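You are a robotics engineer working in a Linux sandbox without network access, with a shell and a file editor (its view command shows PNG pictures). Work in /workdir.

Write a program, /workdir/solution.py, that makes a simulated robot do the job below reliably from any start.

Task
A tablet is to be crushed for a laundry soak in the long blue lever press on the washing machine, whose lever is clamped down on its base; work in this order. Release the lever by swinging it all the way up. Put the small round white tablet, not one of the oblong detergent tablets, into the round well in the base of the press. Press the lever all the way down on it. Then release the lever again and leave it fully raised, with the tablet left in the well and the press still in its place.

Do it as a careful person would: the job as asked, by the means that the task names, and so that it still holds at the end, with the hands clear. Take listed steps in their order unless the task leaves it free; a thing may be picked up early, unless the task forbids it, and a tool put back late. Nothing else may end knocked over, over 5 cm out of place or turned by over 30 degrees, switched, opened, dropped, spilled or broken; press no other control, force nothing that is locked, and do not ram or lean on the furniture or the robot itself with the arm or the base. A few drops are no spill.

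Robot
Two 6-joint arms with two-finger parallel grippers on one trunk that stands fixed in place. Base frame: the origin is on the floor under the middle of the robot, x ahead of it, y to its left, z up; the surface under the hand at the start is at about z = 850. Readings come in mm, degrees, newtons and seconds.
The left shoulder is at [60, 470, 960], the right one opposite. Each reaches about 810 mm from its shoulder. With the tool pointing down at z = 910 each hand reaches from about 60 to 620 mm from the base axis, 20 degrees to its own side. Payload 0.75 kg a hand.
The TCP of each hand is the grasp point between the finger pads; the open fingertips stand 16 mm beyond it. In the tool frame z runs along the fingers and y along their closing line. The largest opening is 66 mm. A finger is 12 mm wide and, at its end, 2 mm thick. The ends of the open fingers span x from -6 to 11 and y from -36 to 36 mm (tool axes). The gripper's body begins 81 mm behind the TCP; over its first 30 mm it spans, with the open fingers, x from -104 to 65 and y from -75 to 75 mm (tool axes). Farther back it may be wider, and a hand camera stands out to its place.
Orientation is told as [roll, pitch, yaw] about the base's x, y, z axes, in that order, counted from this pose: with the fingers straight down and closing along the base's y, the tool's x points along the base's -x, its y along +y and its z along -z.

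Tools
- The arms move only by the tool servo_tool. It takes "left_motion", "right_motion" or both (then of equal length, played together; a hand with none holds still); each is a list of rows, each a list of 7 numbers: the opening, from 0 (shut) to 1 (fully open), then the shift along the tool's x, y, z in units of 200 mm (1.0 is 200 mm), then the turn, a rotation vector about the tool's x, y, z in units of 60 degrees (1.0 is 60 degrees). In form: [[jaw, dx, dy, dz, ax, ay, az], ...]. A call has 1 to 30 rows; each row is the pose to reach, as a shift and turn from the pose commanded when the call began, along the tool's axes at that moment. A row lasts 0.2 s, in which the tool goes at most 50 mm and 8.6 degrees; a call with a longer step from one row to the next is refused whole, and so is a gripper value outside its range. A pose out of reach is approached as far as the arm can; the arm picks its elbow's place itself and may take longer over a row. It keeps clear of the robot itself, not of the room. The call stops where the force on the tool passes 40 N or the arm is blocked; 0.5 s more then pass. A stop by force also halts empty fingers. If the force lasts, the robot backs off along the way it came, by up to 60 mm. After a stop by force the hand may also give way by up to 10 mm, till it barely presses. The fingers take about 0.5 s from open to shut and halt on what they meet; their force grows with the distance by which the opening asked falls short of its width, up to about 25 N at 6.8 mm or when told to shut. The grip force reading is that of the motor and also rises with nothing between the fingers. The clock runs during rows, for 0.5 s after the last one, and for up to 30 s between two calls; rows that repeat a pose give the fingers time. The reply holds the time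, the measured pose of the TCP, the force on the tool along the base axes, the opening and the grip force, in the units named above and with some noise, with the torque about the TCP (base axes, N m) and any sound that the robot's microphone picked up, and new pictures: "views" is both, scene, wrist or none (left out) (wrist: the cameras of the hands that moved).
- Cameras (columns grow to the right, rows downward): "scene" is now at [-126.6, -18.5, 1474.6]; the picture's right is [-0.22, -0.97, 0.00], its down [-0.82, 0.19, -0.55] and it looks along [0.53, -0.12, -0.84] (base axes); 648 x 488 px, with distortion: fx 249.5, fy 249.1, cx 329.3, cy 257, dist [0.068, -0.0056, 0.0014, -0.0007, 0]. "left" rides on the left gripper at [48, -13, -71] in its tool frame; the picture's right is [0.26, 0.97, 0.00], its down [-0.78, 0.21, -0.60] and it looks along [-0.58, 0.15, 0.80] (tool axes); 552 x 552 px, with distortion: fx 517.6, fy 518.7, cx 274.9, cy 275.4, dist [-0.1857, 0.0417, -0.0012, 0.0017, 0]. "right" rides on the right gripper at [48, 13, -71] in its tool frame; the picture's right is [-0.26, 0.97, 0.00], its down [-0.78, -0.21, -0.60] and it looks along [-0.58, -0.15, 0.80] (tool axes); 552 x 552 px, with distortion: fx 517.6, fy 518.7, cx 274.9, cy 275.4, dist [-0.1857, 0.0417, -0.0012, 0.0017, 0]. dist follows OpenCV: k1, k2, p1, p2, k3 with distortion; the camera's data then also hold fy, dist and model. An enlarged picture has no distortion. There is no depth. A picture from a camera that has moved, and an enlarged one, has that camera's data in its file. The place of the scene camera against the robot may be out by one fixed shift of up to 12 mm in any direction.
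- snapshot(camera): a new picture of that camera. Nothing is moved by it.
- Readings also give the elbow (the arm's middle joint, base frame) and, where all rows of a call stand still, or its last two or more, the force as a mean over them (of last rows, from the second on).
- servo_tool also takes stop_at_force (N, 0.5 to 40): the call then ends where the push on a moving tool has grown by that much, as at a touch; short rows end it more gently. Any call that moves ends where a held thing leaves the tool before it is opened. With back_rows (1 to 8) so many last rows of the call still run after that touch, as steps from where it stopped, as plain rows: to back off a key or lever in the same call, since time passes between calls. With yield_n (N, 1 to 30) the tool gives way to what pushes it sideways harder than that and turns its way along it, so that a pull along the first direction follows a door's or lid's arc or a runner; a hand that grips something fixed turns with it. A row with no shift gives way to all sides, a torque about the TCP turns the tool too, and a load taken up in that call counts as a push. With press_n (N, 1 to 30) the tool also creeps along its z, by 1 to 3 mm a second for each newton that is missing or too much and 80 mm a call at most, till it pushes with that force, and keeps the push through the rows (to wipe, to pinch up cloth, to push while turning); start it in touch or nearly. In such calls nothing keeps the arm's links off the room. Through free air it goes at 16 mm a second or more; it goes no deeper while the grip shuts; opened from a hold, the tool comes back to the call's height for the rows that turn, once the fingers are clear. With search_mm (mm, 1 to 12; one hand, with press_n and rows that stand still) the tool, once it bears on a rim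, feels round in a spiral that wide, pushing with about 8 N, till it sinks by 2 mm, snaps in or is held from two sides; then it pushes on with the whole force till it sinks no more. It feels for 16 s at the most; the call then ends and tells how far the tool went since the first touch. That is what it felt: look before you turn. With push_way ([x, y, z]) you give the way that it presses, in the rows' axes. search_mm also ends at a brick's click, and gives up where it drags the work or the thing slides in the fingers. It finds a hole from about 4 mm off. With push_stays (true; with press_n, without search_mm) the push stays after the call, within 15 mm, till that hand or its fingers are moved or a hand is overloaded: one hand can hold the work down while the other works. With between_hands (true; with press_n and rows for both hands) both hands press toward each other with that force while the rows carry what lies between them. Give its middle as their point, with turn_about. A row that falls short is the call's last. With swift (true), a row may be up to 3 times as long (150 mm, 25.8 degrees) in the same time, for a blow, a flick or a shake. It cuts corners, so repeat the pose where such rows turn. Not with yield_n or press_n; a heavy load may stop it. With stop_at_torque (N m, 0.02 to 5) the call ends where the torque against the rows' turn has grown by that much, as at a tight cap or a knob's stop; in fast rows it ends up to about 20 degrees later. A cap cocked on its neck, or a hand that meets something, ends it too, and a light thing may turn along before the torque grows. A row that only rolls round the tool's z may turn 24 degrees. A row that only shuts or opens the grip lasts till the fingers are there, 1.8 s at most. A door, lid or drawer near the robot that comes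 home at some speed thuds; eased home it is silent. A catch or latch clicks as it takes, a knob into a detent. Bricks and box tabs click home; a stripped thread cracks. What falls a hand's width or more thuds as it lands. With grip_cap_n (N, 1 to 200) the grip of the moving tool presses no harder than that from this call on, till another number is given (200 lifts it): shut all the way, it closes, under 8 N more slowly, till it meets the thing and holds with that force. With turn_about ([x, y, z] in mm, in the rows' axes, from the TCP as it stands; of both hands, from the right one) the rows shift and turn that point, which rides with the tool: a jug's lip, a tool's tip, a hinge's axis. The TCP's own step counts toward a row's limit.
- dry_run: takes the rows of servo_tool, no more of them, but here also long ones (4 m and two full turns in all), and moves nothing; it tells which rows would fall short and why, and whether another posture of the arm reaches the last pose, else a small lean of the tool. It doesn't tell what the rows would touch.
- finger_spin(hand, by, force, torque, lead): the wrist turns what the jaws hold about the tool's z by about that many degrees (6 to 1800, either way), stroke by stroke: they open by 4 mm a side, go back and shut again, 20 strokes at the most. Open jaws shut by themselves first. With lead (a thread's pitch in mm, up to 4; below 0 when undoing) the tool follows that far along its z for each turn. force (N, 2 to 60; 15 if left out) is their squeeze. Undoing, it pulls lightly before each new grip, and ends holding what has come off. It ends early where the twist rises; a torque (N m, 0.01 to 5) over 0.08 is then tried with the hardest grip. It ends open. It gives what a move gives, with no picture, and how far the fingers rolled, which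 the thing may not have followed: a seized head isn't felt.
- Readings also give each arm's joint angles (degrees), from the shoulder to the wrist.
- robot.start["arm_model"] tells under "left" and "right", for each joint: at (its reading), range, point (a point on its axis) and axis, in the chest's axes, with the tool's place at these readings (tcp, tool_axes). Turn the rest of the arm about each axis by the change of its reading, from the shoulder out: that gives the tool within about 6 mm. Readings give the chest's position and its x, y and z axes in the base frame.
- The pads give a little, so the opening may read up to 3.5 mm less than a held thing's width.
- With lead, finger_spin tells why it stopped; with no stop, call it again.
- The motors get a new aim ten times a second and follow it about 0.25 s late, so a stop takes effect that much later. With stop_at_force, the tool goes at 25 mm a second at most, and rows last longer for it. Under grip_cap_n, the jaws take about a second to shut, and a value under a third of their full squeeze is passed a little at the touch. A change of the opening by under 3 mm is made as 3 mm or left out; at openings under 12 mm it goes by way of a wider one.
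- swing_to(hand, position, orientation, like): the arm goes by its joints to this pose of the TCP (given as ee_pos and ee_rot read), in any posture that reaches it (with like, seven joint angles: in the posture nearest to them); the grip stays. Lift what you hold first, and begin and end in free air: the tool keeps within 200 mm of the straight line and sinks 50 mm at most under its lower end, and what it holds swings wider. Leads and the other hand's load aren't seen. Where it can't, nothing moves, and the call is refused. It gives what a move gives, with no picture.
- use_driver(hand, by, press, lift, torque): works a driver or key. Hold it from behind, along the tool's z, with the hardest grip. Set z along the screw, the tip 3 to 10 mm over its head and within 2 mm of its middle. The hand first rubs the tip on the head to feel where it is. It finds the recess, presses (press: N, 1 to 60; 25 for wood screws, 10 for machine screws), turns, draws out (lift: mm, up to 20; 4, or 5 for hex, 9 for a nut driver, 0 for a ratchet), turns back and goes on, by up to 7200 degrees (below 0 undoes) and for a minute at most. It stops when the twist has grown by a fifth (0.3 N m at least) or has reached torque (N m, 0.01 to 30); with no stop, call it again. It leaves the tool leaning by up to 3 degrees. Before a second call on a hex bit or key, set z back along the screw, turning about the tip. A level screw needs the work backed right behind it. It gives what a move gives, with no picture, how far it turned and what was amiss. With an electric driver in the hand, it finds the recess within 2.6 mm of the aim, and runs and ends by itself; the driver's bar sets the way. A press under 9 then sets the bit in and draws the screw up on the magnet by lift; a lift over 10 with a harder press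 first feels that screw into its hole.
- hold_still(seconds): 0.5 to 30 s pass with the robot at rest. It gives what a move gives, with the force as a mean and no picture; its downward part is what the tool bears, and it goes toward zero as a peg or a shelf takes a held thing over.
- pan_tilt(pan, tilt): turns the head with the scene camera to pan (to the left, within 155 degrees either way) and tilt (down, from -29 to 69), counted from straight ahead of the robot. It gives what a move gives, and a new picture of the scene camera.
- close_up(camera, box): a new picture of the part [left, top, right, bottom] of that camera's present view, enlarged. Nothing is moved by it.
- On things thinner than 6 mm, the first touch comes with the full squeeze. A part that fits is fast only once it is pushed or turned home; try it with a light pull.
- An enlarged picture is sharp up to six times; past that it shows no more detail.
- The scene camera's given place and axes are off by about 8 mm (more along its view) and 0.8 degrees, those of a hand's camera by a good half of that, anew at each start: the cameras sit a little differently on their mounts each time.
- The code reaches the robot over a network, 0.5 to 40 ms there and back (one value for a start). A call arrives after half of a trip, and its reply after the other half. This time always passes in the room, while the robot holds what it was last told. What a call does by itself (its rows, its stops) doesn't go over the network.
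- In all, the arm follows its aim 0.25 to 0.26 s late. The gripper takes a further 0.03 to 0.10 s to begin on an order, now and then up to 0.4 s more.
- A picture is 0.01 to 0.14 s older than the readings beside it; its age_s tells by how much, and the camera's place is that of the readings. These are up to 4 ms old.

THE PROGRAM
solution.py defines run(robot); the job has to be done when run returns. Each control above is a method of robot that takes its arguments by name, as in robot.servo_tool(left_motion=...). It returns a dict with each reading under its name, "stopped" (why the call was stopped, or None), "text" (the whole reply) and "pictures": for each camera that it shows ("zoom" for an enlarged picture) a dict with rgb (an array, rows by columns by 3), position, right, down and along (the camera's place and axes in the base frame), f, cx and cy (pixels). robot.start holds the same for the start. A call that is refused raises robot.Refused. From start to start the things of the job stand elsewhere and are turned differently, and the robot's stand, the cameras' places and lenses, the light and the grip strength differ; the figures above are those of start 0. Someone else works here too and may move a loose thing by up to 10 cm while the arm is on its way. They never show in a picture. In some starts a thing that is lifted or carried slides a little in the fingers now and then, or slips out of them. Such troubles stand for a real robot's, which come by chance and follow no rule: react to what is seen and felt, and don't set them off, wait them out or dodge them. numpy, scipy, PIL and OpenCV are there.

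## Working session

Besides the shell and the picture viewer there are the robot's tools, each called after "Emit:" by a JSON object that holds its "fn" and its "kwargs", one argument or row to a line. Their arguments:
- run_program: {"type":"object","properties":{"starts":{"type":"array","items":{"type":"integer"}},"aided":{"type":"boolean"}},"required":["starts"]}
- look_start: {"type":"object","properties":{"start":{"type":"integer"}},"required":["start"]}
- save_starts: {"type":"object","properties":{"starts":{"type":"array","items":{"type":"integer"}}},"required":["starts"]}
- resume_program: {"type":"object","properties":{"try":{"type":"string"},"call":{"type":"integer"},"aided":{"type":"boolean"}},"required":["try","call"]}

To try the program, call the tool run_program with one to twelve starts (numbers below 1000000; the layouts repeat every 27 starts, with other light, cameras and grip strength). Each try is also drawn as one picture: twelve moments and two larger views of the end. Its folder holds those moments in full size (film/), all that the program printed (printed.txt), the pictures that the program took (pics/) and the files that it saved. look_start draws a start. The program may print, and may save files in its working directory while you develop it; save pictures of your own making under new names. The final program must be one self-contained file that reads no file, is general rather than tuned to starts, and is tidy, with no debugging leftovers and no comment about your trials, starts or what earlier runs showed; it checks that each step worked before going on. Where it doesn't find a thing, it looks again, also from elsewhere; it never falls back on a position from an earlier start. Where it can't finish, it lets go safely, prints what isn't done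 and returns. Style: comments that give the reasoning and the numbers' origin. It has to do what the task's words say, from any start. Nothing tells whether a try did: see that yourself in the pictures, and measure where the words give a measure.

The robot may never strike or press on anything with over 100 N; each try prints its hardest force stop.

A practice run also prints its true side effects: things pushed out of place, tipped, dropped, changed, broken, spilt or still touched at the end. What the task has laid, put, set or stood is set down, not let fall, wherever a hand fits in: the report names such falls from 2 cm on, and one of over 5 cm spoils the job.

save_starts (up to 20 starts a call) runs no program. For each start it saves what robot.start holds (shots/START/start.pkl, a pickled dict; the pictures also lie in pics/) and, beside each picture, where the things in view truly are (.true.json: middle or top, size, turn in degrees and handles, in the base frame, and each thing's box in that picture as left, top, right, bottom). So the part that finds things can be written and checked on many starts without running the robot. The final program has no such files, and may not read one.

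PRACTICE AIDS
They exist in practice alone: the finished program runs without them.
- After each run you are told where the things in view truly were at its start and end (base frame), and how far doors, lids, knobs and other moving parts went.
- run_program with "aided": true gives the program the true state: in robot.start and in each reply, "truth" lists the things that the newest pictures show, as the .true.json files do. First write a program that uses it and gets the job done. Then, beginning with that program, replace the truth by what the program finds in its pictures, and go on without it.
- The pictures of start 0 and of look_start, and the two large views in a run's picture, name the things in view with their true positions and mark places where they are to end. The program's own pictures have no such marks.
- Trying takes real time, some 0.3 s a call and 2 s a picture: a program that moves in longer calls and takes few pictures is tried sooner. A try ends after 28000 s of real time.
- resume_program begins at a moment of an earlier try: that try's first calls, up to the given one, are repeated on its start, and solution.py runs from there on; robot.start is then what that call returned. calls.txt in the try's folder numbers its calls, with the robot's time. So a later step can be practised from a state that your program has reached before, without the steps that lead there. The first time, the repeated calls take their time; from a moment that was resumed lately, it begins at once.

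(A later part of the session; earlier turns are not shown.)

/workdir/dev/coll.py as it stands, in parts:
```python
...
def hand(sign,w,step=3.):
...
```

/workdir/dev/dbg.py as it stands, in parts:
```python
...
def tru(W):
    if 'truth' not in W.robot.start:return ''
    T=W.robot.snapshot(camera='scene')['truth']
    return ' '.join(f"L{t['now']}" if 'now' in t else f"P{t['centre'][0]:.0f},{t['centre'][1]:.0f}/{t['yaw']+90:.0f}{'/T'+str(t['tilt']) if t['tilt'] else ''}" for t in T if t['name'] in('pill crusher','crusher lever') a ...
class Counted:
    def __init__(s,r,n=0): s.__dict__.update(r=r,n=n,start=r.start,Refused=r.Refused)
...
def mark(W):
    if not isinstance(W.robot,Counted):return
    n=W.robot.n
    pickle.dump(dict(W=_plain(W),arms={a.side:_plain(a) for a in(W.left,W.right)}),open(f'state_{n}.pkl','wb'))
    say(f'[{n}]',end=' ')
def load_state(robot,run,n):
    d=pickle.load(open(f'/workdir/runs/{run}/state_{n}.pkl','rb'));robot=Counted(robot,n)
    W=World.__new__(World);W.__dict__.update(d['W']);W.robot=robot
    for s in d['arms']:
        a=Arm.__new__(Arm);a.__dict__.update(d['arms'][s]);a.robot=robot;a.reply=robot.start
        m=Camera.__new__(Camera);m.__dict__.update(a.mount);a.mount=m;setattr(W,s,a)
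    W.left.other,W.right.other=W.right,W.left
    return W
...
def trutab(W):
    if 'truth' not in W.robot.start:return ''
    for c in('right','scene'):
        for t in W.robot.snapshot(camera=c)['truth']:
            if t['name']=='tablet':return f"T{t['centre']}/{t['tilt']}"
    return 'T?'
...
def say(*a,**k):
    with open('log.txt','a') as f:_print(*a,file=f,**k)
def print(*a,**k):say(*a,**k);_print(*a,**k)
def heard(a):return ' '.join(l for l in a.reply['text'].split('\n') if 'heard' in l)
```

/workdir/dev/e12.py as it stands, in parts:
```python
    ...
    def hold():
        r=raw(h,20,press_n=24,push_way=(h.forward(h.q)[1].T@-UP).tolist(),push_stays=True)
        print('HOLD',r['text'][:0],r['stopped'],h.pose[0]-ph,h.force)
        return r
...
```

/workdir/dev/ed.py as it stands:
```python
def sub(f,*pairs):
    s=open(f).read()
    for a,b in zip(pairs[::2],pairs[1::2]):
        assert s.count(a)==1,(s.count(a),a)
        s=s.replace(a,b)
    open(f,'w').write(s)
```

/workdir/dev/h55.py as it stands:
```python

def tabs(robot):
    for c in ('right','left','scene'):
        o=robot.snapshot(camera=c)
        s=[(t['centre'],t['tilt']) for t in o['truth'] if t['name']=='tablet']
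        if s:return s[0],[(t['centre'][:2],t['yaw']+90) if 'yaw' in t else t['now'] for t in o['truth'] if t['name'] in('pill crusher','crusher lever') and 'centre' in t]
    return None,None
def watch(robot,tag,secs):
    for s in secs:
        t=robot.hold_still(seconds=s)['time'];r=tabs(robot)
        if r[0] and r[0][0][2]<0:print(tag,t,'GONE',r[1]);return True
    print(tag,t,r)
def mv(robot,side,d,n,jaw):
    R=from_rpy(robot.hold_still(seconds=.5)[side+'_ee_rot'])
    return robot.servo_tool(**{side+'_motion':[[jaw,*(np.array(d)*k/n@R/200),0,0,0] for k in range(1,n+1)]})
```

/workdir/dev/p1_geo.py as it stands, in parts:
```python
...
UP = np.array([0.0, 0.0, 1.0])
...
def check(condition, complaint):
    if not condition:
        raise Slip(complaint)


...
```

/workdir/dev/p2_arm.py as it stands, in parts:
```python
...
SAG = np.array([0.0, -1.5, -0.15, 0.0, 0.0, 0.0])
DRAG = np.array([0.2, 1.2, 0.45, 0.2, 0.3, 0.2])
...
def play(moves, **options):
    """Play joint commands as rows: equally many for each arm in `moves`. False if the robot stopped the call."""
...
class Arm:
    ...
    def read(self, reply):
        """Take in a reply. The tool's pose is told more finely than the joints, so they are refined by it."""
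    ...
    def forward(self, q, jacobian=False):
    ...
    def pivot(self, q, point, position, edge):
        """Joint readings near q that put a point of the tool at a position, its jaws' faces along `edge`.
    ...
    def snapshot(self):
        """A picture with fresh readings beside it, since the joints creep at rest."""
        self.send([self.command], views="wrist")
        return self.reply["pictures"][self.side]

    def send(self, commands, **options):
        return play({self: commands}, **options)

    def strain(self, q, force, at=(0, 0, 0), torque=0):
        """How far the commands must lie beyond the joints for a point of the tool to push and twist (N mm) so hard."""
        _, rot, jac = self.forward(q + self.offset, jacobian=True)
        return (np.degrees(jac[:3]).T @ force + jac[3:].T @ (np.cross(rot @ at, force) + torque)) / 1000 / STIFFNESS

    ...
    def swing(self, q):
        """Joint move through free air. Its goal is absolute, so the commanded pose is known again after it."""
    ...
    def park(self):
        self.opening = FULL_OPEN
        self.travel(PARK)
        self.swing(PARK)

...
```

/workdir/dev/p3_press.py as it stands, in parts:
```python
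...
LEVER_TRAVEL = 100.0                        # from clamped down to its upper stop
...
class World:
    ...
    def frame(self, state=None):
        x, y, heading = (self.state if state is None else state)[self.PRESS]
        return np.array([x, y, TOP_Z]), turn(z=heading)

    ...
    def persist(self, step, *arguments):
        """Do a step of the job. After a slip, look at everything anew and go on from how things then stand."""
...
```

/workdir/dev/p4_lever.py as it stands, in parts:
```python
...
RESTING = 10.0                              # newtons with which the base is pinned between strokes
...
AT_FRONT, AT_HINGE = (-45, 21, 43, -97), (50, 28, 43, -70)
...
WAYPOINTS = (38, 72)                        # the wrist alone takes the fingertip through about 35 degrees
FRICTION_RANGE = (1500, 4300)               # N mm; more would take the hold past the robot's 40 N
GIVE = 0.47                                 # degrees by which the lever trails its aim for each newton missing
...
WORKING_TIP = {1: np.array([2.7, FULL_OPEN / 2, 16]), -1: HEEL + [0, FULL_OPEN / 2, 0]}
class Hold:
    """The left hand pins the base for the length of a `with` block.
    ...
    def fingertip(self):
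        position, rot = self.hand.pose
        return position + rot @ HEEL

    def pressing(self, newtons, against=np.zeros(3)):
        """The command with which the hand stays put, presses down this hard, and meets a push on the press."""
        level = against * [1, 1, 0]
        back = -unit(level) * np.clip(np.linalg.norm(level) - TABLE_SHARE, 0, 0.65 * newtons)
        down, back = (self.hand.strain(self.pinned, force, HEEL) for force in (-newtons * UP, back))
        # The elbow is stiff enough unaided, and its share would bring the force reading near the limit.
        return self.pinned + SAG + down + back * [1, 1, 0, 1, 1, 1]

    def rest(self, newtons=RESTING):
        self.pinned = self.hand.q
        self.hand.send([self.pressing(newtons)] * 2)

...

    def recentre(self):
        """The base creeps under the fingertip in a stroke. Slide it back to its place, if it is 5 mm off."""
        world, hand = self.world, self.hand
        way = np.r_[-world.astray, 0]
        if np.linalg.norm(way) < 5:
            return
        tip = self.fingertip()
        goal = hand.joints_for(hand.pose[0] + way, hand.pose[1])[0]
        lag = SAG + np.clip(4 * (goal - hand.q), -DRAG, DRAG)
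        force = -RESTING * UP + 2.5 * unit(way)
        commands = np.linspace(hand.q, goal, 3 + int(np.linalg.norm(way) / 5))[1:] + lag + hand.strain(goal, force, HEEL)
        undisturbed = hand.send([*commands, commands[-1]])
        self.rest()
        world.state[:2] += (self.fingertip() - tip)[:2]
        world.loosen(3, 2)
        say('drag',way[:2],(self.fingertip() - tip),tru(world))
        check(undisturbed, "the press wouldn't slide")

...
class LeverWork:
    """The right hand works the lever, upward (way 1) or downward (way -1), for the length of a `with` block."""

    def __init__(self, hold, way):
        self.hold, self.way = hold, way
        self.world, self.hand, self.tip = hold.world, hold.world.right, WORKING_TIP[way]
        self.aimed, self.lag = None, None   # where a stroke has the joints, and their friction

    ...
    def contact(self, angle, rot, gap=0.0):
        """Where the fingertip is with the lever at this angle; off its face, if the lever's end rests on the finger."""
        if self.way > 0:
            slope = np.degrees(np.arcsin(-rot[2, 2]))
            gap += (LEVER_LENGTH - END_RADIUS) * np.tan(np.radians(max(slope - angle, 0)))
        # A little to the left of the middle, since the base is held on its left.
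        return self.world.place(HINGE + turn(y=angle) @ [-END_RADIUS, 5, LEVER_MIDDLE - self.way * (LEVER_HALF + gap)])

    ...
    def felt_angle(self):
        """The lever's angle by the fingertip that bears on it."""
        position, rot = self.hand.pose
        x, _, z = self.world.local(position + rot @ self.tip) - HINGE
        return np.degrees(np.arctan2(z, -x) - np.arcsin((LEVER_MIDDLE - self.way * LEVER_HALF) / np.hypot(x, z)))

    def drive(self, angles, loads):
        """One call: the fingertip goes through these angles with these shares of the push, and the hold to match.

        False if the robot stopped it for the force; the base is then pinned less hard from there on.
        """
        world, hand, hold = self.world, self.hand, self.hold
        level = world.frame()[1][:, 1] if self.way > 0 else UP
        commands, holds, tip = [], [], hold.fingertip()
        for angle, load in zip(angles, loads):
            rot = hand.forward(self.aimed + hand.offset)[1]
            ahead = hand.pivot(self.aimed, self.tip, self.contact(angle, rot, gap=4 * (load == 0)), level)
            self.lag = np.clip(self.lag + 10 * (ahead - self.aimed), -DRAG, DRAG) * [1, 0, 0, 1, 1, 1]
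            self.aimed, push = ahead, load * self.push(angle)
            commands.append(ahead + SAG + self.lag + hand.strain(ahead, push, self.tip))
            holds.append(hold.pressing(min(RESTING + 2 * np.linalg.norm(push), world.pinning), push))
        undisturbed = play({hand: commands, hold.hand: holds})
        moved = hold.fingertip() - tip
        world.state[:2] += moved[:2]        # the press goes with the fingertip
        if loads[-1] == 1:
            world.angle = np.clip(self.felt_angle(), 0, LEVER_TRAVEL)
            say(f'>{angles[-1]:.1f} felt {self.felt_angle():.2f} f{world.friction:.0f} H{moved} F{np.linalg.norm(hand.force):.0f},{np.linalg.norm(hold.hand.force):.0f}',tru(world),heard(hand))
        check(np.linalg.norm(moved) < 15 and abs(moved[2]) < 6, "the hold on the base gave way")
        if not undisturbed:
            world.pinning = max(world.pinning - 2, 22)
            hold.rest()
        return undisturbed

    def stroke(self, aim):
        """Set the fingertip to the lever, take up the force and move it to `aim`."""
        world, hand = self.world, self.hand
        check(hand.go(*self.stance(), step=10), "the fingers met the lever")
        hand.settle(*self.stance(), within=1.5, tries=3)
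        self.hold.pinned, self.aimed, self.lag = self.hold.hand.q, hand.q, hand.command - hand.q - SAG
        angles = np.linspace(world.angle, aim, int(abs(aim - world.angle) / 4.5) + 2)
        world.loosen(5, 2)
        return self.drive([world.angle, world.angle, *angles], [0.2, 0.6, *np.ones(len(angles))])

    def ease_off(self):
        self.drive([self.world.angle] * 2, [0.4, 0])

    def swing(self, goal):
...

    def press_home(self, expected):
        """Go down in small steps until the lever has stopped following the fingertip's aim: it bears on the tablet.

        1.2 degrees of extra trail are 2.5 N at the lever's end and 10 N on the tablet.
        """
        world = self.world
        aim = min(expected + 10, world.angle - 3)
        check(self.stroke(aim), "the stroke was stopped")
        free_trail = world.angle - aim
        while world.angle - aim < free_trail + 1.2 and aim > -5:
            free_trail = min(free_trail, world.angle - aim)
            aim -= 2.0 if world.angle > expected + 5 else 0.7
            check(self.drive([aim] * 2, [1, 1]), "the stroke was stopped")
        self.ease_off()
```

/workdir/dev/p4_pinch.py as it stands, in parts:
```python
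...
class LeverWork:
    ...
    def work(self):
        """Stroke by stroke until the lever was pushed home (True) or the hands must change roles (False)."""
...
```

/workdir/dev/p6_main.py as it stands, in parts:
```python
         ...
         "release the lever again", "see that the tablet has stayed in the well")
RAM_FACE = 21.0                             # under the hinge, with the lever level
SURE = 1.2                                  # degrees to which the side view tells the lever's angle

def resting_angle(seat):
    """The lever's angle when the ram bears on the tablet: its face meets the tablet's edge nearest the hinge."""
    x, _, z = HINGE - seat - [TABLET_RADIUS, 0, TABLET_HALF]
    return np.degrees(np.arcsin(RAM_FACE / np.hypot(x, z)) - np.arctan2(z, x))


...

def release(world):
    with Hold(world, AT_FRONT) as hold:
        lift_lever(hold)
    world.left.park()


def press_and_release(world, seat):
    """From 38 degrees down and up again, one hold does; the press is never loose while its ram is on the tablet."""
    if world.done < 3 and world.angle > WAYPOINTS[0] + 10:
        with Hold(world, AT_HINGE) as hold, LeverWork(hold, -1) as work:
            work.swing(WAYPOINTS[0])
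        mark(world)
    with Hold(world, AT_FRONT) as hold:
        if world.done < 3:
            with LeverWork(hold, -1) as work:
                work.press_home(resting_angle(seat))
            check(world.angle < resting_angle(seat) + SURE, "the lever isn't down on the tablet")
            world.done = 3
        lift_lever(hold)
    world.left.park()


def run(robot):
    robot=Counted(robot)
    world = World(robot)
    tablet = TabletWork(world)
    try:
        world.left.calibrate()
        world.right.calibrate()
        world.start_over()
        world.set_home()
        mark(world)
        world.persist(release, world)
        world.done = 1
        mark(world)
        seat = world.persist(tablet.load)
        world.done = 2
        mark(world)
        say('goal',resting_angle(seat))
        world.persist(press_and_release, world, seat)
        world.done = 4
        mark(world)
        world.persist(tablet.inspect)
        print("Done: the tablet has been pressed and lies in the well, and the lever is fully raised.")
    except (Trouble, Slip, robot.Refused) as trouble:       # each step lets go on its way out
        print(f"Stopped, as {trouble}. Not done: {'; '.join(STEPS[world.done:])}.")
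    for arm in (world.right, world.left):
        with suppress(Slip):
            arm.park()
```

Emit:
{"fn": "resume_program", "kwargs": {
  "try": "092_start24",
  "call": 68,
  "aided": true
}}

```text
start 24: the program ran to its end; ended at 259 s after 124 calls; force stops 0; side effects: none; picture: runs/111_start24/film.png
truly, at the start (base frame, mm): crusher lever middle [380.0, 0.0, 885.0], turned to 0.0 degrees (shut -100.0, open 0.0); tablet middle [373.0, -120.0, 879.0], turned 90.0 degrees; pill crusher top [413.0, 0.0, 863.0], turned -90.0 degrees; gall soap bar middle [373.0, -120.0, 863.0], turned 90.0 degrees; pill crusher middle [383.0, 0.0, 872.0], turned -90.0 degrees; button middle [393.0, 100.0, 852.0], turned 90.0 degrees; bottle cap middle [643.0, 20.0, 1063.0], turned -90.0 degrees; dosing cup middle [543.0, 140.0, 880.0], turned 90.0 degrees; washing machine program dial middle [299.0, -65.0, 776.0], turned to -0.0 degrees (shut 0.0, open 315.0); washing machine soap drawer middle [390.0, 116.0, 770.0], slid to 0.0 (shut 0.0, open 200.0); sponge middle [500.0, -280.0, 866.0]; washing machine power button middle [307.0, -220.0, 760.0], slid to -0.0 (shut 0.0, open 2.0); laundry liquid bottle middle [643.0, 20.0, 959.0], turned -90.0 degrees
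truly, at the end (base frame, mm): crusher lever middle [475.0, 3.0, 968.0], turned to -100.0 degrees (shut -100.0, open 0.0); tablet middle [379.0, -114.0, 879.0], turned 92.0 degrees; pill crusher top [412.0, 1.0, 863.0], turned -88.0 degrees; gall soap bar middle [383.0, -109.0, 863.0], turned 90.0 degrees; pill crusher middle [382.0, 0.0, 872.0], turned -88.0 degrees; washing machine program dial middle [299.0, -65.0, 776.0], turned to -0.0 degrees (shut 0.0, open 315.0); washing machine power button middle [307.0, -220.0, 760.0], slid to -0.0 (shut 0.0, open 2.0); sponge middle [500.0, -280.0, 866.0]; button middle [393.0, 100.0, 852.0], turned 90.0 degrees; washing machine start button middle [307.0, -325.0, 760.0], slid to -0.0 (shut 0.0, open 2.0); washing machine soap drawer middle [390.0, 116.0, 770.0], slid to 0.0 (shut 0.0, open 200.0); detergent tablet middle [642.0, -170.0, 861.0], turned 108.0 degrees; detergent tablet middle [642.0, -230.0, 861.0], turned 102.0 degrees; cleaning cloth middle [468.0, 402.0, 853.0], its own corners [[579.0, 288.0, 854.0], [584.0, 505.0, 853.0], [364.0, 512.0, 854.0], [359.0, 294.0, 853.0]], 100% lying open; tablet tub middle [663.0, -200.0, 872.0], turned 90.0 degrees; laundry liquid bottle middle [643.0, 20.0, 959.0], turned -90.0 degrees
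truly, parts that move: crusher lever turns from -100 (shut) to 0 (open) degrees: 0 at the start, -100 to 0 on the way, -100 at the end; washing machine program dial turns from 0 (shut) to 315 (open) degrees: -0 at the start, -0 to -0 on the way, -0 at the end; washing machine soap drawer slides from 0 (shut) to 200 (open) mm: 0 at the start, 0 to 0 on the way, 0 at the end; washing machine power button slides from 0 (shut) to 2 (open) mm: -0 at the start, -0 to -0 on the way, -0 at the end; spray bottle trigger turns from 0 (shut) to 20 (open) degrees: -0 at the start, -0 to -0 on the way, -0 at the end; washing machine start button slides from 0 (shut) to 2 (open) mm: -0 at the start, -0 to -0 on the way, -0 at the end
8 F [-0.2 -0.6  3.1] tip [0.4 0.6 2.6] 
 free 128.8 (([374.0, -119.0, 879.0], 0), [-100.0, ([382.0, 0.0], 2.0)])
12 F [ 2.   2.7 11.5] tip [1.6 0.6 2.3] 
 free 145.7 (([376.0, -118.0, 879.0], 0), [-100.0, ([382.0, 0.0], 2.0)])
16 F [ 3.   1.1 14. ] tip [1.3 0.9 1.9] 
 free 161.8 (([377.0, -116.0, 879.0], 0), [-100.0, ([382.0, 0.0], 2.0)])
20 F [ 1.3  1.3 17.7] tip [1.3 0.8 2.1] 
 free 178.7 (([378.0, -115.0, 879.0], 0), [-100.0, ([382.0, 0.0], 2.0)])
24 F [ 1.   0.6 21.7] tip [-0.3 -0.8  1.6] 
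 free 199.2 (([377.0, -116.0, 879.0], 0), [-100.0, ([382.0, 0.0], 2.0)])
28 F [-4.7 -7.6 21. ] tip [0.1 0.4 1.5] 
 free 214.3 (([378.0, -115.0, 879.0], 0), [-100.0, ([382.0, 0.0], 2.0)])
32 F [ 2.2  2.4 30.2] tip [1.2 1.6 1.5] 
 free 232.3 (([379.0, -114.0, 879.0], 0), [-100.0, ([382.0, 0.0], 2.0)])
36 F [-0.9 -2.7 31.8] tip [0.3 0.9 1.2] 
 free 253.0 (([379.0, -114.0, 879.0], 0), [-100.0, ([382.0, 0.0], 2.0)])
```

Emit:
{"fn": "resume_program", "kwargs": {
  "try": "092_start24",
  "call": 107,
  "aided": true
}}

```text
start 24: the program ran to its end; ended at 317 s after 137 calls; force stops 0; side effects: none; picture: runs/112_start24/film.png
truly, at the start (base frame, mm): crusher lever middle [380.0, 0.0, 885.0], turned to 0.0 degrees (shut -100.0, open 0.0); tablet middle [373.0, -120.0, 879.0], turned 90.0 degrees; pill crusher top [413.0, 0.0, 863.0], turned -90.0 degrees; gall soap bar middle [373.0, -120.0, 863.0], turned 90.0 degrees; pill crusher middle [383.0, 0.0, 872.0], turned -90.0 degrees; button middle [393.0, 100.0, 852.0], turned 90.0 degrees; bottle cap middle [643.0, 20.0, 1063.0], turned -90.0 degrees; dosing cup middle [543.0, 140.0, 880.0], turned 90.0 degrees; washing machine program dial middle [299.0, -65.0, 776.0], turned to -0.0 degrees (shut 0.0, open 315.0); washing machine soap drawer middle [390.0, 116.0, 770.0], slid to 0.0 (shut 0.0, open 200.0); sponge middle [500.0, -280.0, 866.0]; washing machine power button middle [307.0, -220.0, 760.0], slid to -0.0 (shut 0.0, open 2.0); laundry liquid bottle middle [643.0, 20.0, 959.0], turned -90.0 degrees
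truly, at the end (base frame, mm): crusher lever middle [475.0, 3.0, 968.0], turned to -100.0 degrees (shut -100.0, open 0.0); tablet middle [410.0, 7.0, 869.0], turned 96.0 degrees; pill crusher top [412.0, 1.0, 863.0], turned -88.0 degrees; pill crusher middle [382.0, 0.0, 872.0], turned -88.0 degrees; gall soap bar middle [375.0, -118.0, 863.0], turned 90.0 degrees; button middle [393.0, 100.0, 852.0], turned 90.0 degrees; washing machine program dial middle [299.0, -65.0, 776.0], turned to -0.0 degrees (shut 0.0, open 315.0); washing machine soap drawer middle [390.0, 116.0, 770.0], slid to 0.0 (shut 0.0, open 200.0); dosing cup middle [543.0, 140.0, 880.0], turned 90.0 degrees; laundry liquid bottle middle [643.0, 20.0, 959.0], turned -90.0 degrees; bottle cap middle [643.0, 20.0, 1063.0], turned -90.0 degrees; cleaning cloth middle [468.0, 402.0, 853.0], its own corners [[579.0, 288.0, 854.0], [584.0, 505.0, 853.0], [364.0, 512.0, 854.0], [359.0, 294.0, 853.0]], 100% lying open; tablet tub middle [663.0, -200.0, 872.0], turned 90.0 degrees; detergent tablet middle [684.0, -170.0, 861.0], turned 96.0 degrees; detergent tablet middle [684.0, -230.0, 861.0], turned 90.0 degrees; face cloth middle [727.0, 402.0, 853.0], its own corners [[827.0, 299.0, 853.0], [832.0, 496.0, 854.0], [634.0, 502.0, 854.0], [628.0, 305.0, 854.0]], 100% lying open
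truly, parts that move: crusher lever turns from -100 (shut) to 0 (open) degrees: 0 at the start, -100 to 0 on the way, -100 at the end; washing machine program dial turns from 0 (shut) to 315 (open) degrees: -0 at the start, -0 to -0 on the way, -0 at the end; washing machine soap drawer slides from 0 (shut) to 200 (open) mm: 0 at the start, 0 to 0 on the way, 0 at the end; washing machine power button slides from 0 (shut) to 2 (open) mm: -0 at the start, -0 to -0 on the way, -0 at the end; spray bottle trigger turns from 0 (shut) to 20 (open) degrees: -0 at the start, -0 to -0 on the way, -0 at the end; washer tap turns from 0 (shut) to 90 (open) degrees: 90 at the start, 90 to 90 on the way, 90 at the end
8 F [ 9.8 15.6 12.4] tip [0.9 1.3 0.6] 
 free 171.4 (([406.0, 3.0, 869.0], 0), [-100.0, ([382.0, 0.0], 2.0)])
12 F [ -8.9 -14.3   7.1] tip [ 0.9 -2.3  0.8] 
 free 190.3 (([406.0, 2.0, 869.0], 0), [-100.0, ([382.0, 0.0], 2.0)])
16 F [-1.3 -2.  14.6] tip [0.9 0.3 0.6] 
 free 211.1 (([406.0, 2.0, 869.0], 0), [-100.0, ([382.0, 0.0], 2.0)])
20 F [ -7.9 -11.6  16.6] tip [0.9 1.4 0.7] 
 free 231.1 (([407.0, 4.0, 869.0], 0), [-100.0, ([382.0, 0.0], 2.0)])
24 F [-0.3  0.5 23.5] tip [0.1 1.5 0.6] 
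 free 252.1 (([408.0, 4.0, 869.0], 0), [-100.0, ([382.0, 0.0], 2.0)])
28 F [ 2.8  1.8 28.9] tip [0.9 1.6 0.5] 
 free 269.2 (([408.0, 5.0, 869.0], 0), [-100.0, ([382.0, 0.0], 2.0)])
32 F [ 4.5  7.1 36.3] tip [0.8 0.5 0.4] 
 free 289.9 (([409.0, 6.0, 869.0], 0), [-100.0, ([382.0, 0.0], 2.0)])
36 F [ -9.9 -14.4  32.4] tip [1.  1.2 0.6] 
 free 310.9 (([410.0, 7.0, 869.0], 0), [-100.0, ([382.0, 0.0], 2.0)])
```

```bash
cd /workdir/dev; cat > e65.py <<'EOF'

def lev(robot):
    T=robot.snapshot(camera='scene')['truth']
    return [t['now'] for t in T if t['name']=='crusher lever'][0]
def series(robot,work,tag,secs):
    R=work.hand;out=[f'{work.felt_angle():.2f}/{lev(robot)}']
    for s in secs:
        R.read(robot.hold_still(seconds=s));work.hold.hand.read(R.reply)
        out.append(f'{work.felt_angle():.2f}/{lev(robot)}'+heard(R)[-12:])
    print(tag,' '.join(out),'Fz',R.reply['right_mean force'])
def run(robot):
    W=load_state(robot,'093_start34',151)
    with Hold(W,AT_FRONT) as hold:
        with LeverWork(hold,-1) as work:
            work.stroke(26)
            print('f',W.friction)
            series(robot,work,'1.0',[1,2,4,8])
            for load in (.75,.5,.25):
                a=work.felt_angle();work.drive([a]*2,[load]*2);series(robot,work,load,[1,2,4,8])
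            aim=work.felt_angle()-2
            while aim>9.6:
                work.drive([aim]*2,[1,1]);print(round(aim,1),round(W.angle,2),lev(robot),end='; ');aim-=2 if aim>14 else .5
            series(robot,work,'on',[.5,.5,1,1,2,2,4,4,8,8])
            a=work.felt_angle();work.drive([a]*2,[.1,.1]);series(robot,work,'off',[.5,.5,1,2,4,8])
            work.ease_off()
    watch(robot,'free',[1,4]);print(tabs(robot))
EOF
./mk.sh p1_geo.py p2_arm.py p3_press.py p4_lever.py p5_tablet.py p6_main.py dbg.py h55.py e65.py
```

```text
(no output)
```

Emit:
{"fn": "resume_program", "kwargs": {
  "try": "093_start34",
  "call": 151,
  "aided": true
}}

```text
start 34: the program ran to its end; ended at 393 s after 143 calls; force stops 0; side effects: none; picture: runs/113_start34/film.png
truly, at the start (base frame, mm): crusher lever middle [437.0, 33.0, 885.0], turned to 0.0 degrees (shut -100.0, open 0.0); tablet middle [430.0, -87.0, 879.0], turned 90.0 degrees; pill crusher top [470.0, 33.0, 863.0], turned -90.0 degrees; button middle [450.0, 133.0, 852.0], turned 90.0 degrees; pill crusher middle [440.0, 33.0, 872.0], turned -90.0 degrees; gall soap bar middle [430.0, -87.0, 863.0], turned 90.0 degrees; washing machine soap drawer middle [390.0, 116.0, 770.0], slid to 0.0 (shut 0.0, open 200.0); washing machine program dial middle [299.0, -65.0, 776.0], turned to -0.0 degrees (shut 0.0, open 315.0); sponge middle [500.0, -280.0, 866.0]; washing machine power button middle [307.0, -220.0, 760.0], slid to -0.0 (shut 0.0, open 2.0); tumble dryer start button middle [287.0, 305.0, 760.0], slid to -0.0 (shut 0.0, open 2.0); dosing cup middle [600.0, 173.0, 880.0], turned 90.0 degrees; bottle cap middle [700.0, 53.0, 1063.0], turned -90.0 degrees
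truly, at the end (base frame, mm): crusher lever middle [436.0, 32.0, 898.0], turned to -8.8 degrees (shut -100.0, open 0.0); tablet middle [-24716.0, 40790.0, -99997.0], turned 96.0 degrees; pill crusher top [468.0, 33.0, 863.0], turned -89.0 degrees; button middle [450.0, 133.0, 852.0], turned 90.0 degrees; gall soap bar middle [433.0, -86.0, 863.0], turned 90.0 degrees; pill crusher middle [438.0, 32.0, 872.0], turned -89.0 degrees; dosing cup middle [600.0, 173.0, 880.0], turned 90.0 degrees; washing machine soap drawer middle [390.0, 116.0, 770.0], slid to 0.0 (shut 0.0, open 200.0); sponge middle [500.0, -280.0, 866.0]; cleaning cloth middle [468.0, 402.0, 853.0], its own corners [[579.0, 288.0, 854.0], [584.0, 505.0, 853.0], [364.0, 512.0, 854.0], [359.0, 294.0, 853.0]], 100% lying open; washing machine program dial middle [299.0, -65.0, 776.0], turned to -0.0 degrees (shut 0.0, open 315.0); laundry liquid bottle middle [700.0, 53.0, 959.0], turned -90.0 degrees; tumble dryer power button middle [287.0, 410.0, 760.0], slid to -0.0 (shut 0.0, open 2.0); bottle cap middle [700.0, 53.0, 1063.0], turned -90.0 degrees; tablet tub middle [720.0, -167.0, 872.0], turned 90.0 degrees; face cloth middle [727.0, 402.0, 853.0], its own corners [[827.0, 299.0, 853.0], [832.0, 496.0, 854.0], [634.0, 502.0, 854.0], [628.0, 305.0, 854.0]], 100% lying open
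truly, parts that move: crusher lever turns from -100 (shut) to 0 (open) degrees: 0 at the start, -100 to 0 on the way, -8.8 at the end; washing machine soap drawer slides from 0 (shut) to 200 (open) mm: 0 at the start, 0 to 0 on the way, 0 at the end; washing machine program dial turns from 0 (shut) to 315 (open) degrees: -0 at the start, -0 to -0 on the way, -0 at the end; washing machine power button slides from 0 (shut) to 2 (open) mm: -0 at the start, -0 to -0 on the way, -0 at the end; tumble dryer start button slides from 0 (shut) to 2 (open) mm: -0 at the start, -0 to -0 on the way, -0 at the end; tumble dryer power button slides from 0 (shut) to 2 (open) mm: -0 at the start, -0 to -0 on the way, -0 at the end; spray bottle trigger turns from 0 (shut) to 20 (open) degrees: -0 at the start, -0 to -0 on the way, -0 at the end; washing machine start button slides from 0 (shut) to 2 (open) mm: -0 at the start, -0 to -0 on the way, -0 at the end
f 3240.7688016224242
1.0 27.15/-25.9 26.98/-25.8 26.94/-25.6 26.71/-25.4 26.17/-25.0 Fz [3.96, -0.39, 18.33]
0.75 26.18/-24.9 26.12/-24.9 26.01/-24.8 25.81/-24.6 25.53/-24.3 Fz [4.96, 1.95, 12.91]
0.5 25.51/-24.3 25.47/-24.2 25.33/-24.2 25.23/-24.0 25.02/-23.8 Fz [3.38, -0.93, 8.27]
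0.25 25.05/-23.8 24.98/-23.8 25.00/-23.7 24.92/-23.7 24.79/-23.5 Fz [4.16, 1.06, 3.99]
22.8 23.55 -22.4; 20.8 22.37 -21.2; 18.8 20.59 -19.3; 16.8 18.89 -17.7; 14.8 16.55 -15.3; 12.8 14.43 -13.1; 12.3 14.14 -12.9; 11.8 13.01 -11.8; 11.3 12.58 -11.3; 10.8 12.15 -10.9; 10.3 11.6 -10.3; 9.8 11.04 -9.8; on 11.04/-9.8 11.00/-9.7 10.95/-9.6 10.87/-9.6 10.75/-9.5 10.63/-9.3 10.49/-9.2 10.25/-9.0 10.04/-8.8 9.73/-8.5 9.44/-8.2 Fz [1.61, -1.38, 17.71]
off 9.51/-8.2 9.52/-8.2 9.55/-8.2 9.57/-8.3 9.62/-8.3 9.69/-8.3 9.77/-8.4 Fz [1.48, 1.0, 1.18]
free 393.4 GONE [-8.8, ([438.0, 32.0], 1.0)]
(([-24716.0, 40790.0, -99997.0], 1), [-8.8, ([438.0, 32.0], 1.0)])
```

View /workdir/runs/093_start33/film.png

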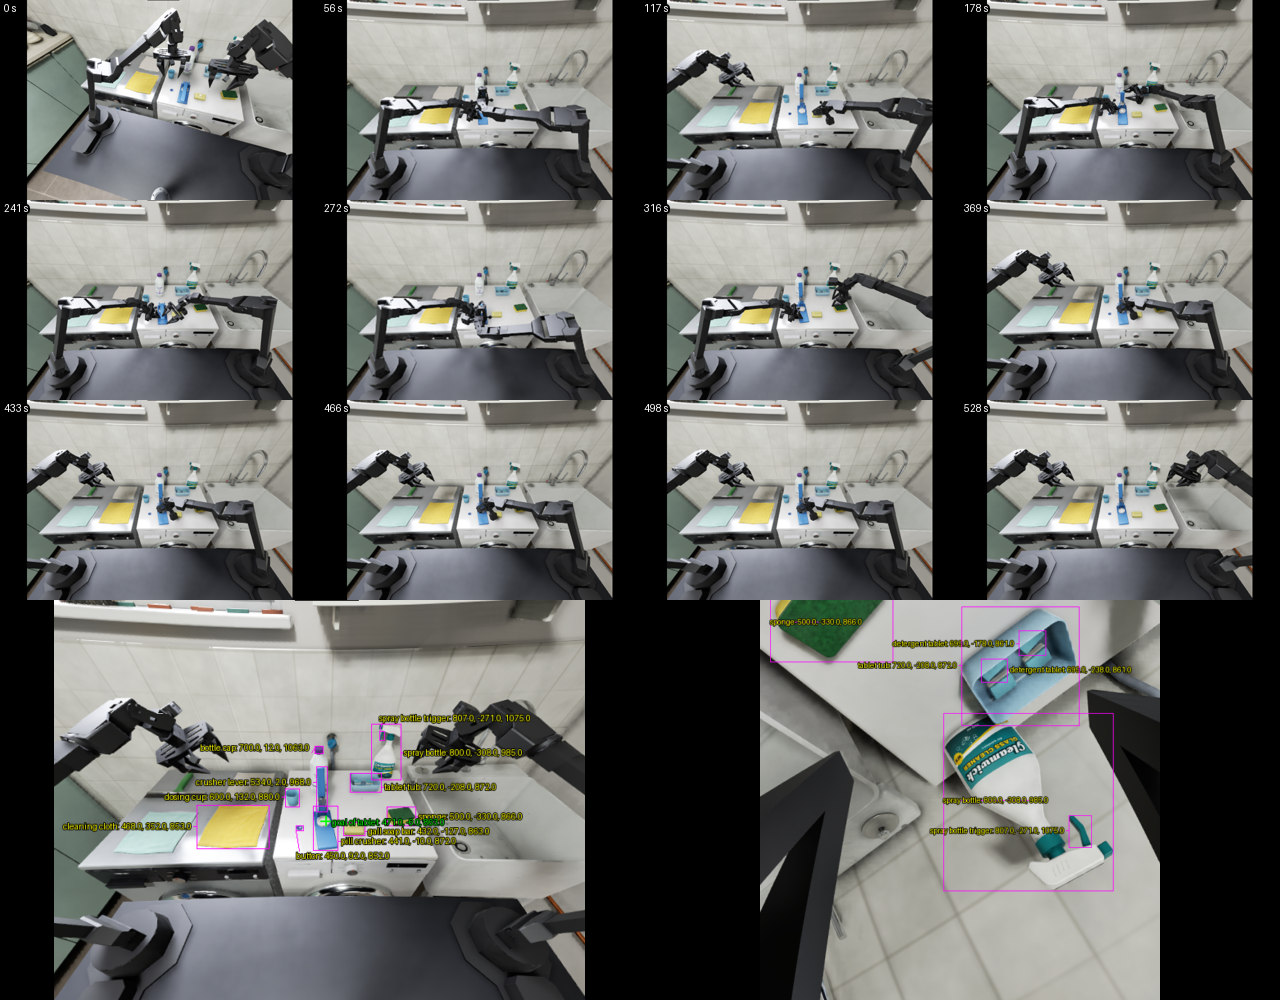

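```bash
cd /workdir/dev; cp p4_lever.py p4_v3.py; cp p6_main.py p6_v3.py; cp p5_tablet.py p5_v4.py; python3 - <<'EOF'
from ed import sub
sub('p4_lever.py',
'''    def recentre(self):
        """The base creeps''',
'''    def steady(self, other, commands, pushes):
        """Play the other hand's commands, and meet its push on the press row by row.

        False if the robot stopped the call for the force; the base is then pinned less hard from there on.
        """
        world, tip = self.world, self.fingertip()
        holds = [self.pressing(min(RESTING + 2 * np.linalg.norm(push), world.pinning), push) for push in pushes]
        undisturbed = play({other: commands, self.hand: holds})
        moved = self.fingertip() - tip
        world.state[:2] += moved[:2]        # the press goes with the fingertip
        check(np.linalg.norm(moved) < 15 and abs(moved[2]) < 6, "the hold on the base gave way")
        if not undisturbed:
            world.pinning = max(world.pinning - 2, 22)
            self.rest()
        return undisturbed

    def recentre(self):
        """The base creeps''',
'''    def __init__(self, hold, way):
        self.hold, self.way = hold, way
        self.world, self.hand, self.tip = hold.world, hold.world.right, WORKING_TIP[way]
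''','''    def __init__(self, world, way, hold=None):
        self.world, self.way, self.hold = world, way, hold
        self.hand, self.tip = world.right, WORKING_TIP[way]
''')
s=open('p4_lever.py').read()
a=s.index('    def drive(self');b=s.index('    def stroke(self')
s=s[:a]+'''    def drive(self, angles, loads):
        """One call: the fingertip goes through these angles with these shares of the push. False if it was stopped."""
        world, hand = self.world, self.hand
        level = world.frame()[1][:, 1] if self.way > 0 else UP
        commands, pushes = [], [load * self.push(angle) for angle, load in zip(angles, loads)]
        for angle, push in zip(angles, pushes):
            rot = hand.forward(self.aimed + hand.offset)[1]
            ahead = hand.pivot(self.aimed, self.tip, self.contact(angle, rot, gap=0 if push.any() else 5), level)
            self.lag = np.clip(self.lag + 10 * (ahead - self.aimed), -DRAG, DRAG) * [1, 0, 0, 1, 1, 1]
            self.aimed = ahead
            commands.append(ahead + SAG + self.lag + hand.strain(ahead, push, self.tip))
        undisturbed = self.hold.steady(hand, commands, pushes) if self.hold else hand.send(commands)
        if loads[-1] == 1:
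            world.angle = np.clip(self.felt_angle(), 0, LEVER_TRAVEL)
            say(f'>{angles[-1]:.1f} felt {self.felt_angle():.2f} f{world.friction:.0f} F{np.linalg.norm(hand.force):.0f},{np.linalg.norm(hand.other.force):.0f}',tru(world),heard(hand))
        return undisturbed

'''+s[b:]
s=s.replace('''        self.hold.pinned, self.aimed, self.lag = self.hold.hand.q, hand.q, hand.command - hand.q - SAG
''','''        self.aimed, self.lag = hand.q, hand.command - hand.q - SAG
        if self.hold:
            self.hold.pinned = self.hold.hand.q
''')
a=s.index('    def press_home(self')
s=s[:a]+'''    def crush(self):
        """Press the lever home in small steps, letting go of it whenever it stops following.

        The tablet falls to powder once it has been pressed firmly and the load is off, and only
        then does the lever go on. Forced in one go, it flies into splinters instead.
        """
        world = self.world
        aim = world.angle + 2               # light at first, since the ram may be on the tablet already
        check(self.stroke(aim), "the stroke was stopped")
        free_trail = 1.0
        while world.angle > PAST_TABLET:
            before, step = world.angle, 1.5 if world.angle > OVER_TABLET else NUDGE
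            aim -= step
            check(self.drive([aim] * 2, [1, 1]), "the stroke was stopped")
            if before - world.angle > step / 2:
                free_trail = world.angle - aim
            elif world.angle < OVER_TABLET:
                say('  extra',round(world.angle-aim-free_trail,2))
                self.ease_off(rows=10)
                say('  off',round(self.felt_angle(),2),tru(world),trutab(world))
                check(self.drive([world.angle, world.angle, aim], [0.2, 0.6, 1]), "the stroke was stopped")
            check(world.angle - aim < free_trail + 6, "the lever doesn't go on")
        check(self.drive(np.linspace(aim, -free_trail - 3, 4), np.ones(4)), "the stroke was stopped")
        self.ease_off()
'''
s=s.replace('''    def ease_off(self):
        self.drive([self.world.angle] * 2, [0.4, 0])
''','''    def ease_off(self, rows=1):
        self.drive([self.world.angle] * (1 + rows), [0.4] + [0] * rows)
''')
s=s.replace('''FRICTION_RANGE =''','''OVER_TABLET, PAST_TABLET = 16.0, 5.0        # the ram meets a tablet at 8 to 14 degrees, by its place in the well
NUDGE = 0.6                                 # degrees of aim: about 5 N more on the tablet
FRICTION_RANGE =''')
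open('p4_lever.py','w').write(s)

s=open('p6_main.py').read()
a=s.index('RAM_FACE');b=s.index('SURE =')
s=s[:a]+s[b:]
a=s.index('def resting_angle');b=s.index('def run(robot)')
s=s[:a]+'''def release(world):
    with Hold(world, AT_FRONT) as hold:
        for _ in range(3):
            with LeverWork(world, 1, hold) as work:
                work.swing(LEVER_TRAVEL + 5)                # aimed past the stop, so that the lever is pushed against it
            if world.angle > LEVER_TRAVEL + 0.3:            # at its stop, the side view reads 101
                break
            hold.recentre()
        check(world.angle > LEVER_TRAVEL - SURE, "the lever isn't all the way up")
    world.left.park()


def press_down(world):
    """Near the bottom the push goes straight down through the base, which then needs no hold."""
    if world.angle > OVER_TABLET + 12:
        with Hold(world, AT_HINGE) as hold, LeverWork(world, -1, hold) as work:
            work.swing(OVER_TABLET + 5)
        world.left.park()
        mark(world)
    with LeverWork(world, -1) as work:
        work.crush()
    check(world.angle < SURE, "the lever isn't all the way down")


'''+s[b:]
s=s.replace('''        seat = world.persist(tablet.load)''','''        world.persist(tablet.load)''')
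s=s.replace('''        say('goal',resting_angle(seat))
        world.persist(press_and_release, world, seat)
        world.done = 4
        mark(world)
        world.persist(tablet.inspect)
''','''        world.persist(press_down, world)
        world.done = 3
        mark(world)
        world.persist(release, world)
        world.done = 4
        mark(world)
        world.persist(tablet.inspect)
''')
open('p6_main.py','w').write(s)
EOF
cat > e66.py <<'EOF'

def run(robot):
    t=robot.start['time']
    W=load_state(robot,*{142.9:('092_start24',107)}.get(round(t,1),('093_start34',106)))
    mark(W)
    press_down(W)
    mark(W)
EOF
./mk.sh p1_geo.py p2_arm.py p3_press.py p4_lever.py p5_tablet.py p6_main.py dbg.py h55.py e66.py; python3 -c "import ast;ast.parse(open('/workdir/solution.py').read())"; cat ../lg.sh
```

```text
#!/bin/bash
# compact log: drops the small pressing steps
for d in "$@"; do echo "## $d"; sed 's/  *$//' /workdir/runs/$d/log.txt | awk '{l[NR]=$0} END{for(i=1;i<=NR;i++){ if(l[i]~/^>([0-9]|1[0-9])\./ && l[i+1]~/^>([0-9]|1[0-9])\./) continue; print l[i]}}' | cut -c1-150; done
```

Emit:
{"fn": "resume_program", "kwargs": {
  "try": "092_start24",
  "call": 107,
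  "aided": true
}}

```text
start 24: the program crashed; ended at 314 s after 172 calls; force stops 0; side effects: pill crusher was pushed out of place; picture: runs/114_start24/film.png
truly, at the start (base frame, mm): crusher lever middle [380.0, 0.0, 885.0], turned to 0.0 degrees (shut -100.0, open 0.0); tablet middle [373.0, -120.0, 879.0], turned 90.0 degrees; pill crusher top [413.0, 0.0, 863.0], turned -90.0 degrees; gall soap bar middle [373.0, -120.0, 863.0], turned 90.0 degrees; pill crusher middle [383.0, 0.0, 872.0], turned -90.0 degrees; button middle [393.0, 100.0, 852.0], turned 90.0 degrees; bottle cap middle [643.0, 20.0, 1063.0], turned -90.0 degrees; dosing cup middle [543.0, 140.0, 880.0], turned 90.0 degrees; washing machine program dial middle [299.0, -65.0, 776.0], turned to -0.0 degrees (shut 0.0, open 315.0); washing machine soap drawer middle [390.0, 116.0, 770.0], slid to 0.0 (shut 0.0, open 200.0); sponge middle [500.0, -280.0, 866.0]; washing machine power button middle [307.0, -220.0, 760.0], slid to -0.0 (shut 0.0, open 2.0); laundry liquid bottle middle [643.0, 20.0, 959.0], turned -90.0 degrees
truly, at the end (base frame, mm): crusher lever middle [329.0, 7.0, 897.0], turned to -8.2 degrees (shut -100.0, open 0.0); tablet middle [-24716.0, 40790.0, -99997.0], turned 94.0 degrees; pill crusher top [361.0, 7.0, 863.0], turned -91.0 degrees; gall soap bar middle [375.0, -118.0, 863.0], turned 90.0 degrees; sponge middle [500.0, -280.0, 866.0]; pill crusher middle [331.0, 7.0, 872.0], turned -91.0 degrees; washing machine program dial middle [299.0, -65.0, 776.0], turned to -0.0 degrees (shut 0.0, open 315.0); cleaning cloth middle [468.0, 402.0, 853.0], its own corners [[579.0, 288.0, 854.0], [584.0, 505.0, 853.0], [364.0, 512.0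, 854.0], [359.0, 294.0, 853.0]], 100% lying open; dosing cup middle [543.0, 140.0, 880.0], turned 90.0 degrees; button middle [393.0, 100.0, 852.0], turned 90.0 degrees; bottle cap middle [643.0, 20.0, 1063.0], turned -90.0 degrees; tablet tub middle [663.0, -200.0, 872.0], turned 90.0 degrees; laundry liquid bottle middle [643.0, 20.0, 959.0], turned -90.0 degrees; detergent tablet middle [684.0, -230.0, 861.0], turned 90.0 degrees; detergent tablet middle [684.0, -170.0, 861.0], turned 96.0 degrees; tumble dryer start button middle [287.0, 305.0, 760.0], slid to -0.0 (shut 0.0, open 2.0)
truly, parts that move: crusher lever turns from -100 (shut) to 0 (open) degrees: 0 at the start, -100 to 0 on the way, -8.2 at the end; washing machine program dial turns from 0 (shut) to 315 (open) degrees: -0 at the start, -0 to -0 on the way, -0 at the end; washing machine soap drawer slides from 0 (shut) to 200 (open) mm: 0 at the start, 0 to 0 on the way, 0 at the end; washing machine power button slides from 0 (shut) to 2 (open) mm: -0 at the start, -0 to -0 on the way, -0 at the end; washer tap turns from 0 (shut) to 90 (open) degrees: 90 at the start, 90 to 90 on the way, 90 at the end; spray bottle trigger turns from 0 (shut) to 20 (open) degrees: -0 at the start, -0 to -0 on the way, -0 at the end; tumble dryer start button slides from 0 (shut) to 2 (open) mm: -0 at the start, -0 to -0 on the way, -0 at the end
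Traceback (most recent call last):
  File "solution.py", line 1464, in run
    press_down(W)
    ~~~~~~~~~~^^^
  File "solution.py", line 1346, in press_down
    check(world.angle < SURE, "the lever isn't all the way down")
    ~~~~~^^^^^^^^^^^^^^^^^^^^^^^^^^^^^^^^^^^^^^^^^^^^^^^^^^^^^^^^
  File "solution.py", line 28, in check
    raise Slip(complaint)
<run_path>.Slip: the lever isn't all the way down
```

```bash
cd /workdir/runs; cat 114_start24/log.txt | cut -c1-130
```

```text
[107] pin [50.4 27.8 12.6]
drag [6.6 1.2] [ 5.6  0.2 -0.3] L-100.0 P388,-2/1
>72.0 felt 68.91 f2756 F9,25 L-69.6 P387,-2/0 
>38.0 felt 38.58 f1940 F11,24 L-38.4 P385,-3/0 
>21.0 felt 22.29 f2093 F15,27 L-21.6 P385,-3/0 
side view 21.1 [ 0.6 -2.2] 0.7 L-20.9 P385,-2/0
[153] >22.5 felt 18.31 f2432 F7,2 L-20.3 P359,-2/1 
>21.0 felt 17.54 f2432 F6,2 L-20.2 P356,-2/1/T2 
>19.5 felt 16.11 f2432 F8,2 L-20.1 P350,-2/1/T8 
>18.0 felt 15.00 f2432 F7,2 L-19.5 P346,-1/1/T9 
>17.4 felt 14.86 f2432 F10,3 L-19.2 P344,-1/1/T7 
  extra 0.46
  off 15.96 L-18.9 P344,-1/0 T[366.0, 1.0, 869.0]/0
>17.4 felt 15.47 f2432 F11,2 L-18.9 P343,-1/0/T1 
>16.8 felt 14.70 f2432 F9,2 L-18.9 P342,-1/0/T4 
>16.2 felt 14.47 f2432 F11,2 L-18.8 P341,-1/0/T5 
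  extra 0.37
  off 15.71 L-18.8 P343,-1/0 T[365.0, 1.0, 869.0]/0
>16.2 felt 14.45 f2432 F9,2 L-18.8 P341,-1/0/T5 
>15.6 felt 14.24 f2432 F12,1 L-18.8 P340,-1/0/T6 
  extra 0.74
  off 15.51 L-18.7 P342,-1/0 T[364.0, 1.0, 869.0]/0
>15.6 felt 14.26 f2432 F12,1 L-18.7 P340,-1/0/T5 
>15.0 felt 13.49 f2432 F13,1 L-18.4 P339,-1/0/T8 
>14.4 felt 13.51 f2432 F13,2 L-18.3 P339,-1/0/T7 
  extra 0.62
  off 15.22 L-18.3 P342,-1/0 T[364.0, 1.0, 869.0]/0
>14.4 felt 13.74 f2432 F12,1 L-18.3 P339,-1/0/T6 
>13.8 felt 13.38 f2432 F14,1 L-18.2 P338,-1/-1/T8 
>13.2 felt 13.15 f2432 F14,2 L-18.2 P338,-1/-1/T8 
  extra 0.37
  off 15.0 L-18.2 P341,-1/-1 T[363.0, 1.0, 869.0]/0
>13.2 felt 13.40 f2432 F13,2 L-18.1 P338,-1/-1/T7 
>12.6 felt 13.13 f2432 F15,2 L-18.1 P338,-1/-1/T8 
  extra 0.95
  off 15.74 L-18.1 P341,-1/-1 T[363.0, 0.0, 869.0]/0
>12.6 felt 13.11 f2432 F17,2 L-17.9 P338,-1/-1/T8 
>12.0 felt 12.49 f2432 F17,1 L-17.8 P337,-1/-1/T10 
>11.4 felt 12.18 f2432 F18,1 L-17.3 P337,-1/-1/T10 
>10.8 felt 12.28 f2432 F17,2 L-17.2 P337,-1/-1/T9 
  extra 0.7
  off 15.41 L-17.2 P341,-1/-1 T[363.0, 0.0, 869.0]/0
>10.8 felt 12.30 f2432 F17,1 L-16.7 P338,-1/-1/T7 
>10.2 felt 11.41 f2432 F18,2 L-16.0 P337,-1/-1/T9 
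>9.6 felt 11.25 f2432 F18,1 L-15.4 P337,-1/-1/T8 
  extra 0.44
  off 13.99 L-15.5 P334,-1/0 T[355.0, 0.0, 869.0]/0
>9.6 felt 11.18 f2432 F19,1 L-14.7 P334,1/-1/T3 
>9.0 felt 10.23 f2432 F19,1 L-14.1 P332,1/-1/T6 
>8.4 felt 10.04 f2432 F19,1 L-13.5 P333,1/-2/T5 
  extra 0.41
  off 12.72 L-13.5 P333,1/0 T[354.0, 2.0, 869.0]/0
>8.4 felt 9.18 f2432 F17,1 L-12.8 P333,2/-1/T8 
>7.8 felt 8.53 f2432 F19,1 L-12.2 P333,2/-1/T9 
>7.2 felt 8.49 f2432 F17,1 L-11.8 P335,2/-2/T9 
  extra 0.56
  off 11.28 L-11.8 P333,2/0 T[353.0, 4.0, 869.0]/0
>7.2 felt 8.22 f2432 F18,0 L-11.2 P333,4/-1/T6 
>6.6 felt 7.48 f2432 F18,0 L-10.7 P332,4/-1/T9 
>6.0 felt 6.83 f2432 F18,1 L-10.1 P331,4/-1/T10 
>5.4 felt 6.01 f2432 F20,1 L-9.6 P330,4/-1/T12 
>4.8 felt 5.86 f2432 F18,2 L-8.8 P331,5/-2/T11 
  extra 0.45
  off 8.9 L-8.8 P334,3/0 T[354.0, 5.0, 869.0]/0
>4.8 felt 6.16 f2432 F17,1 L-8.6 P333,6/-2/T10 
>4.2 felt 5.41 f2432 F19,1 L-8.4 P332,6/-2/T13 
>3.6 felt 4.55 f2432 F19,1 L-7.8 P330,6/-3/T16 
>-4.0 felt -0.10 f2432 F38,1 L-6.5 P320,8/-3/T36 
  8s BAD q0.43 z4 a5.1 [377.8   2.1   0.7]
side view 8.2 [-51.9   6.7] -0.3 L-8.2 P331,7/-1
```

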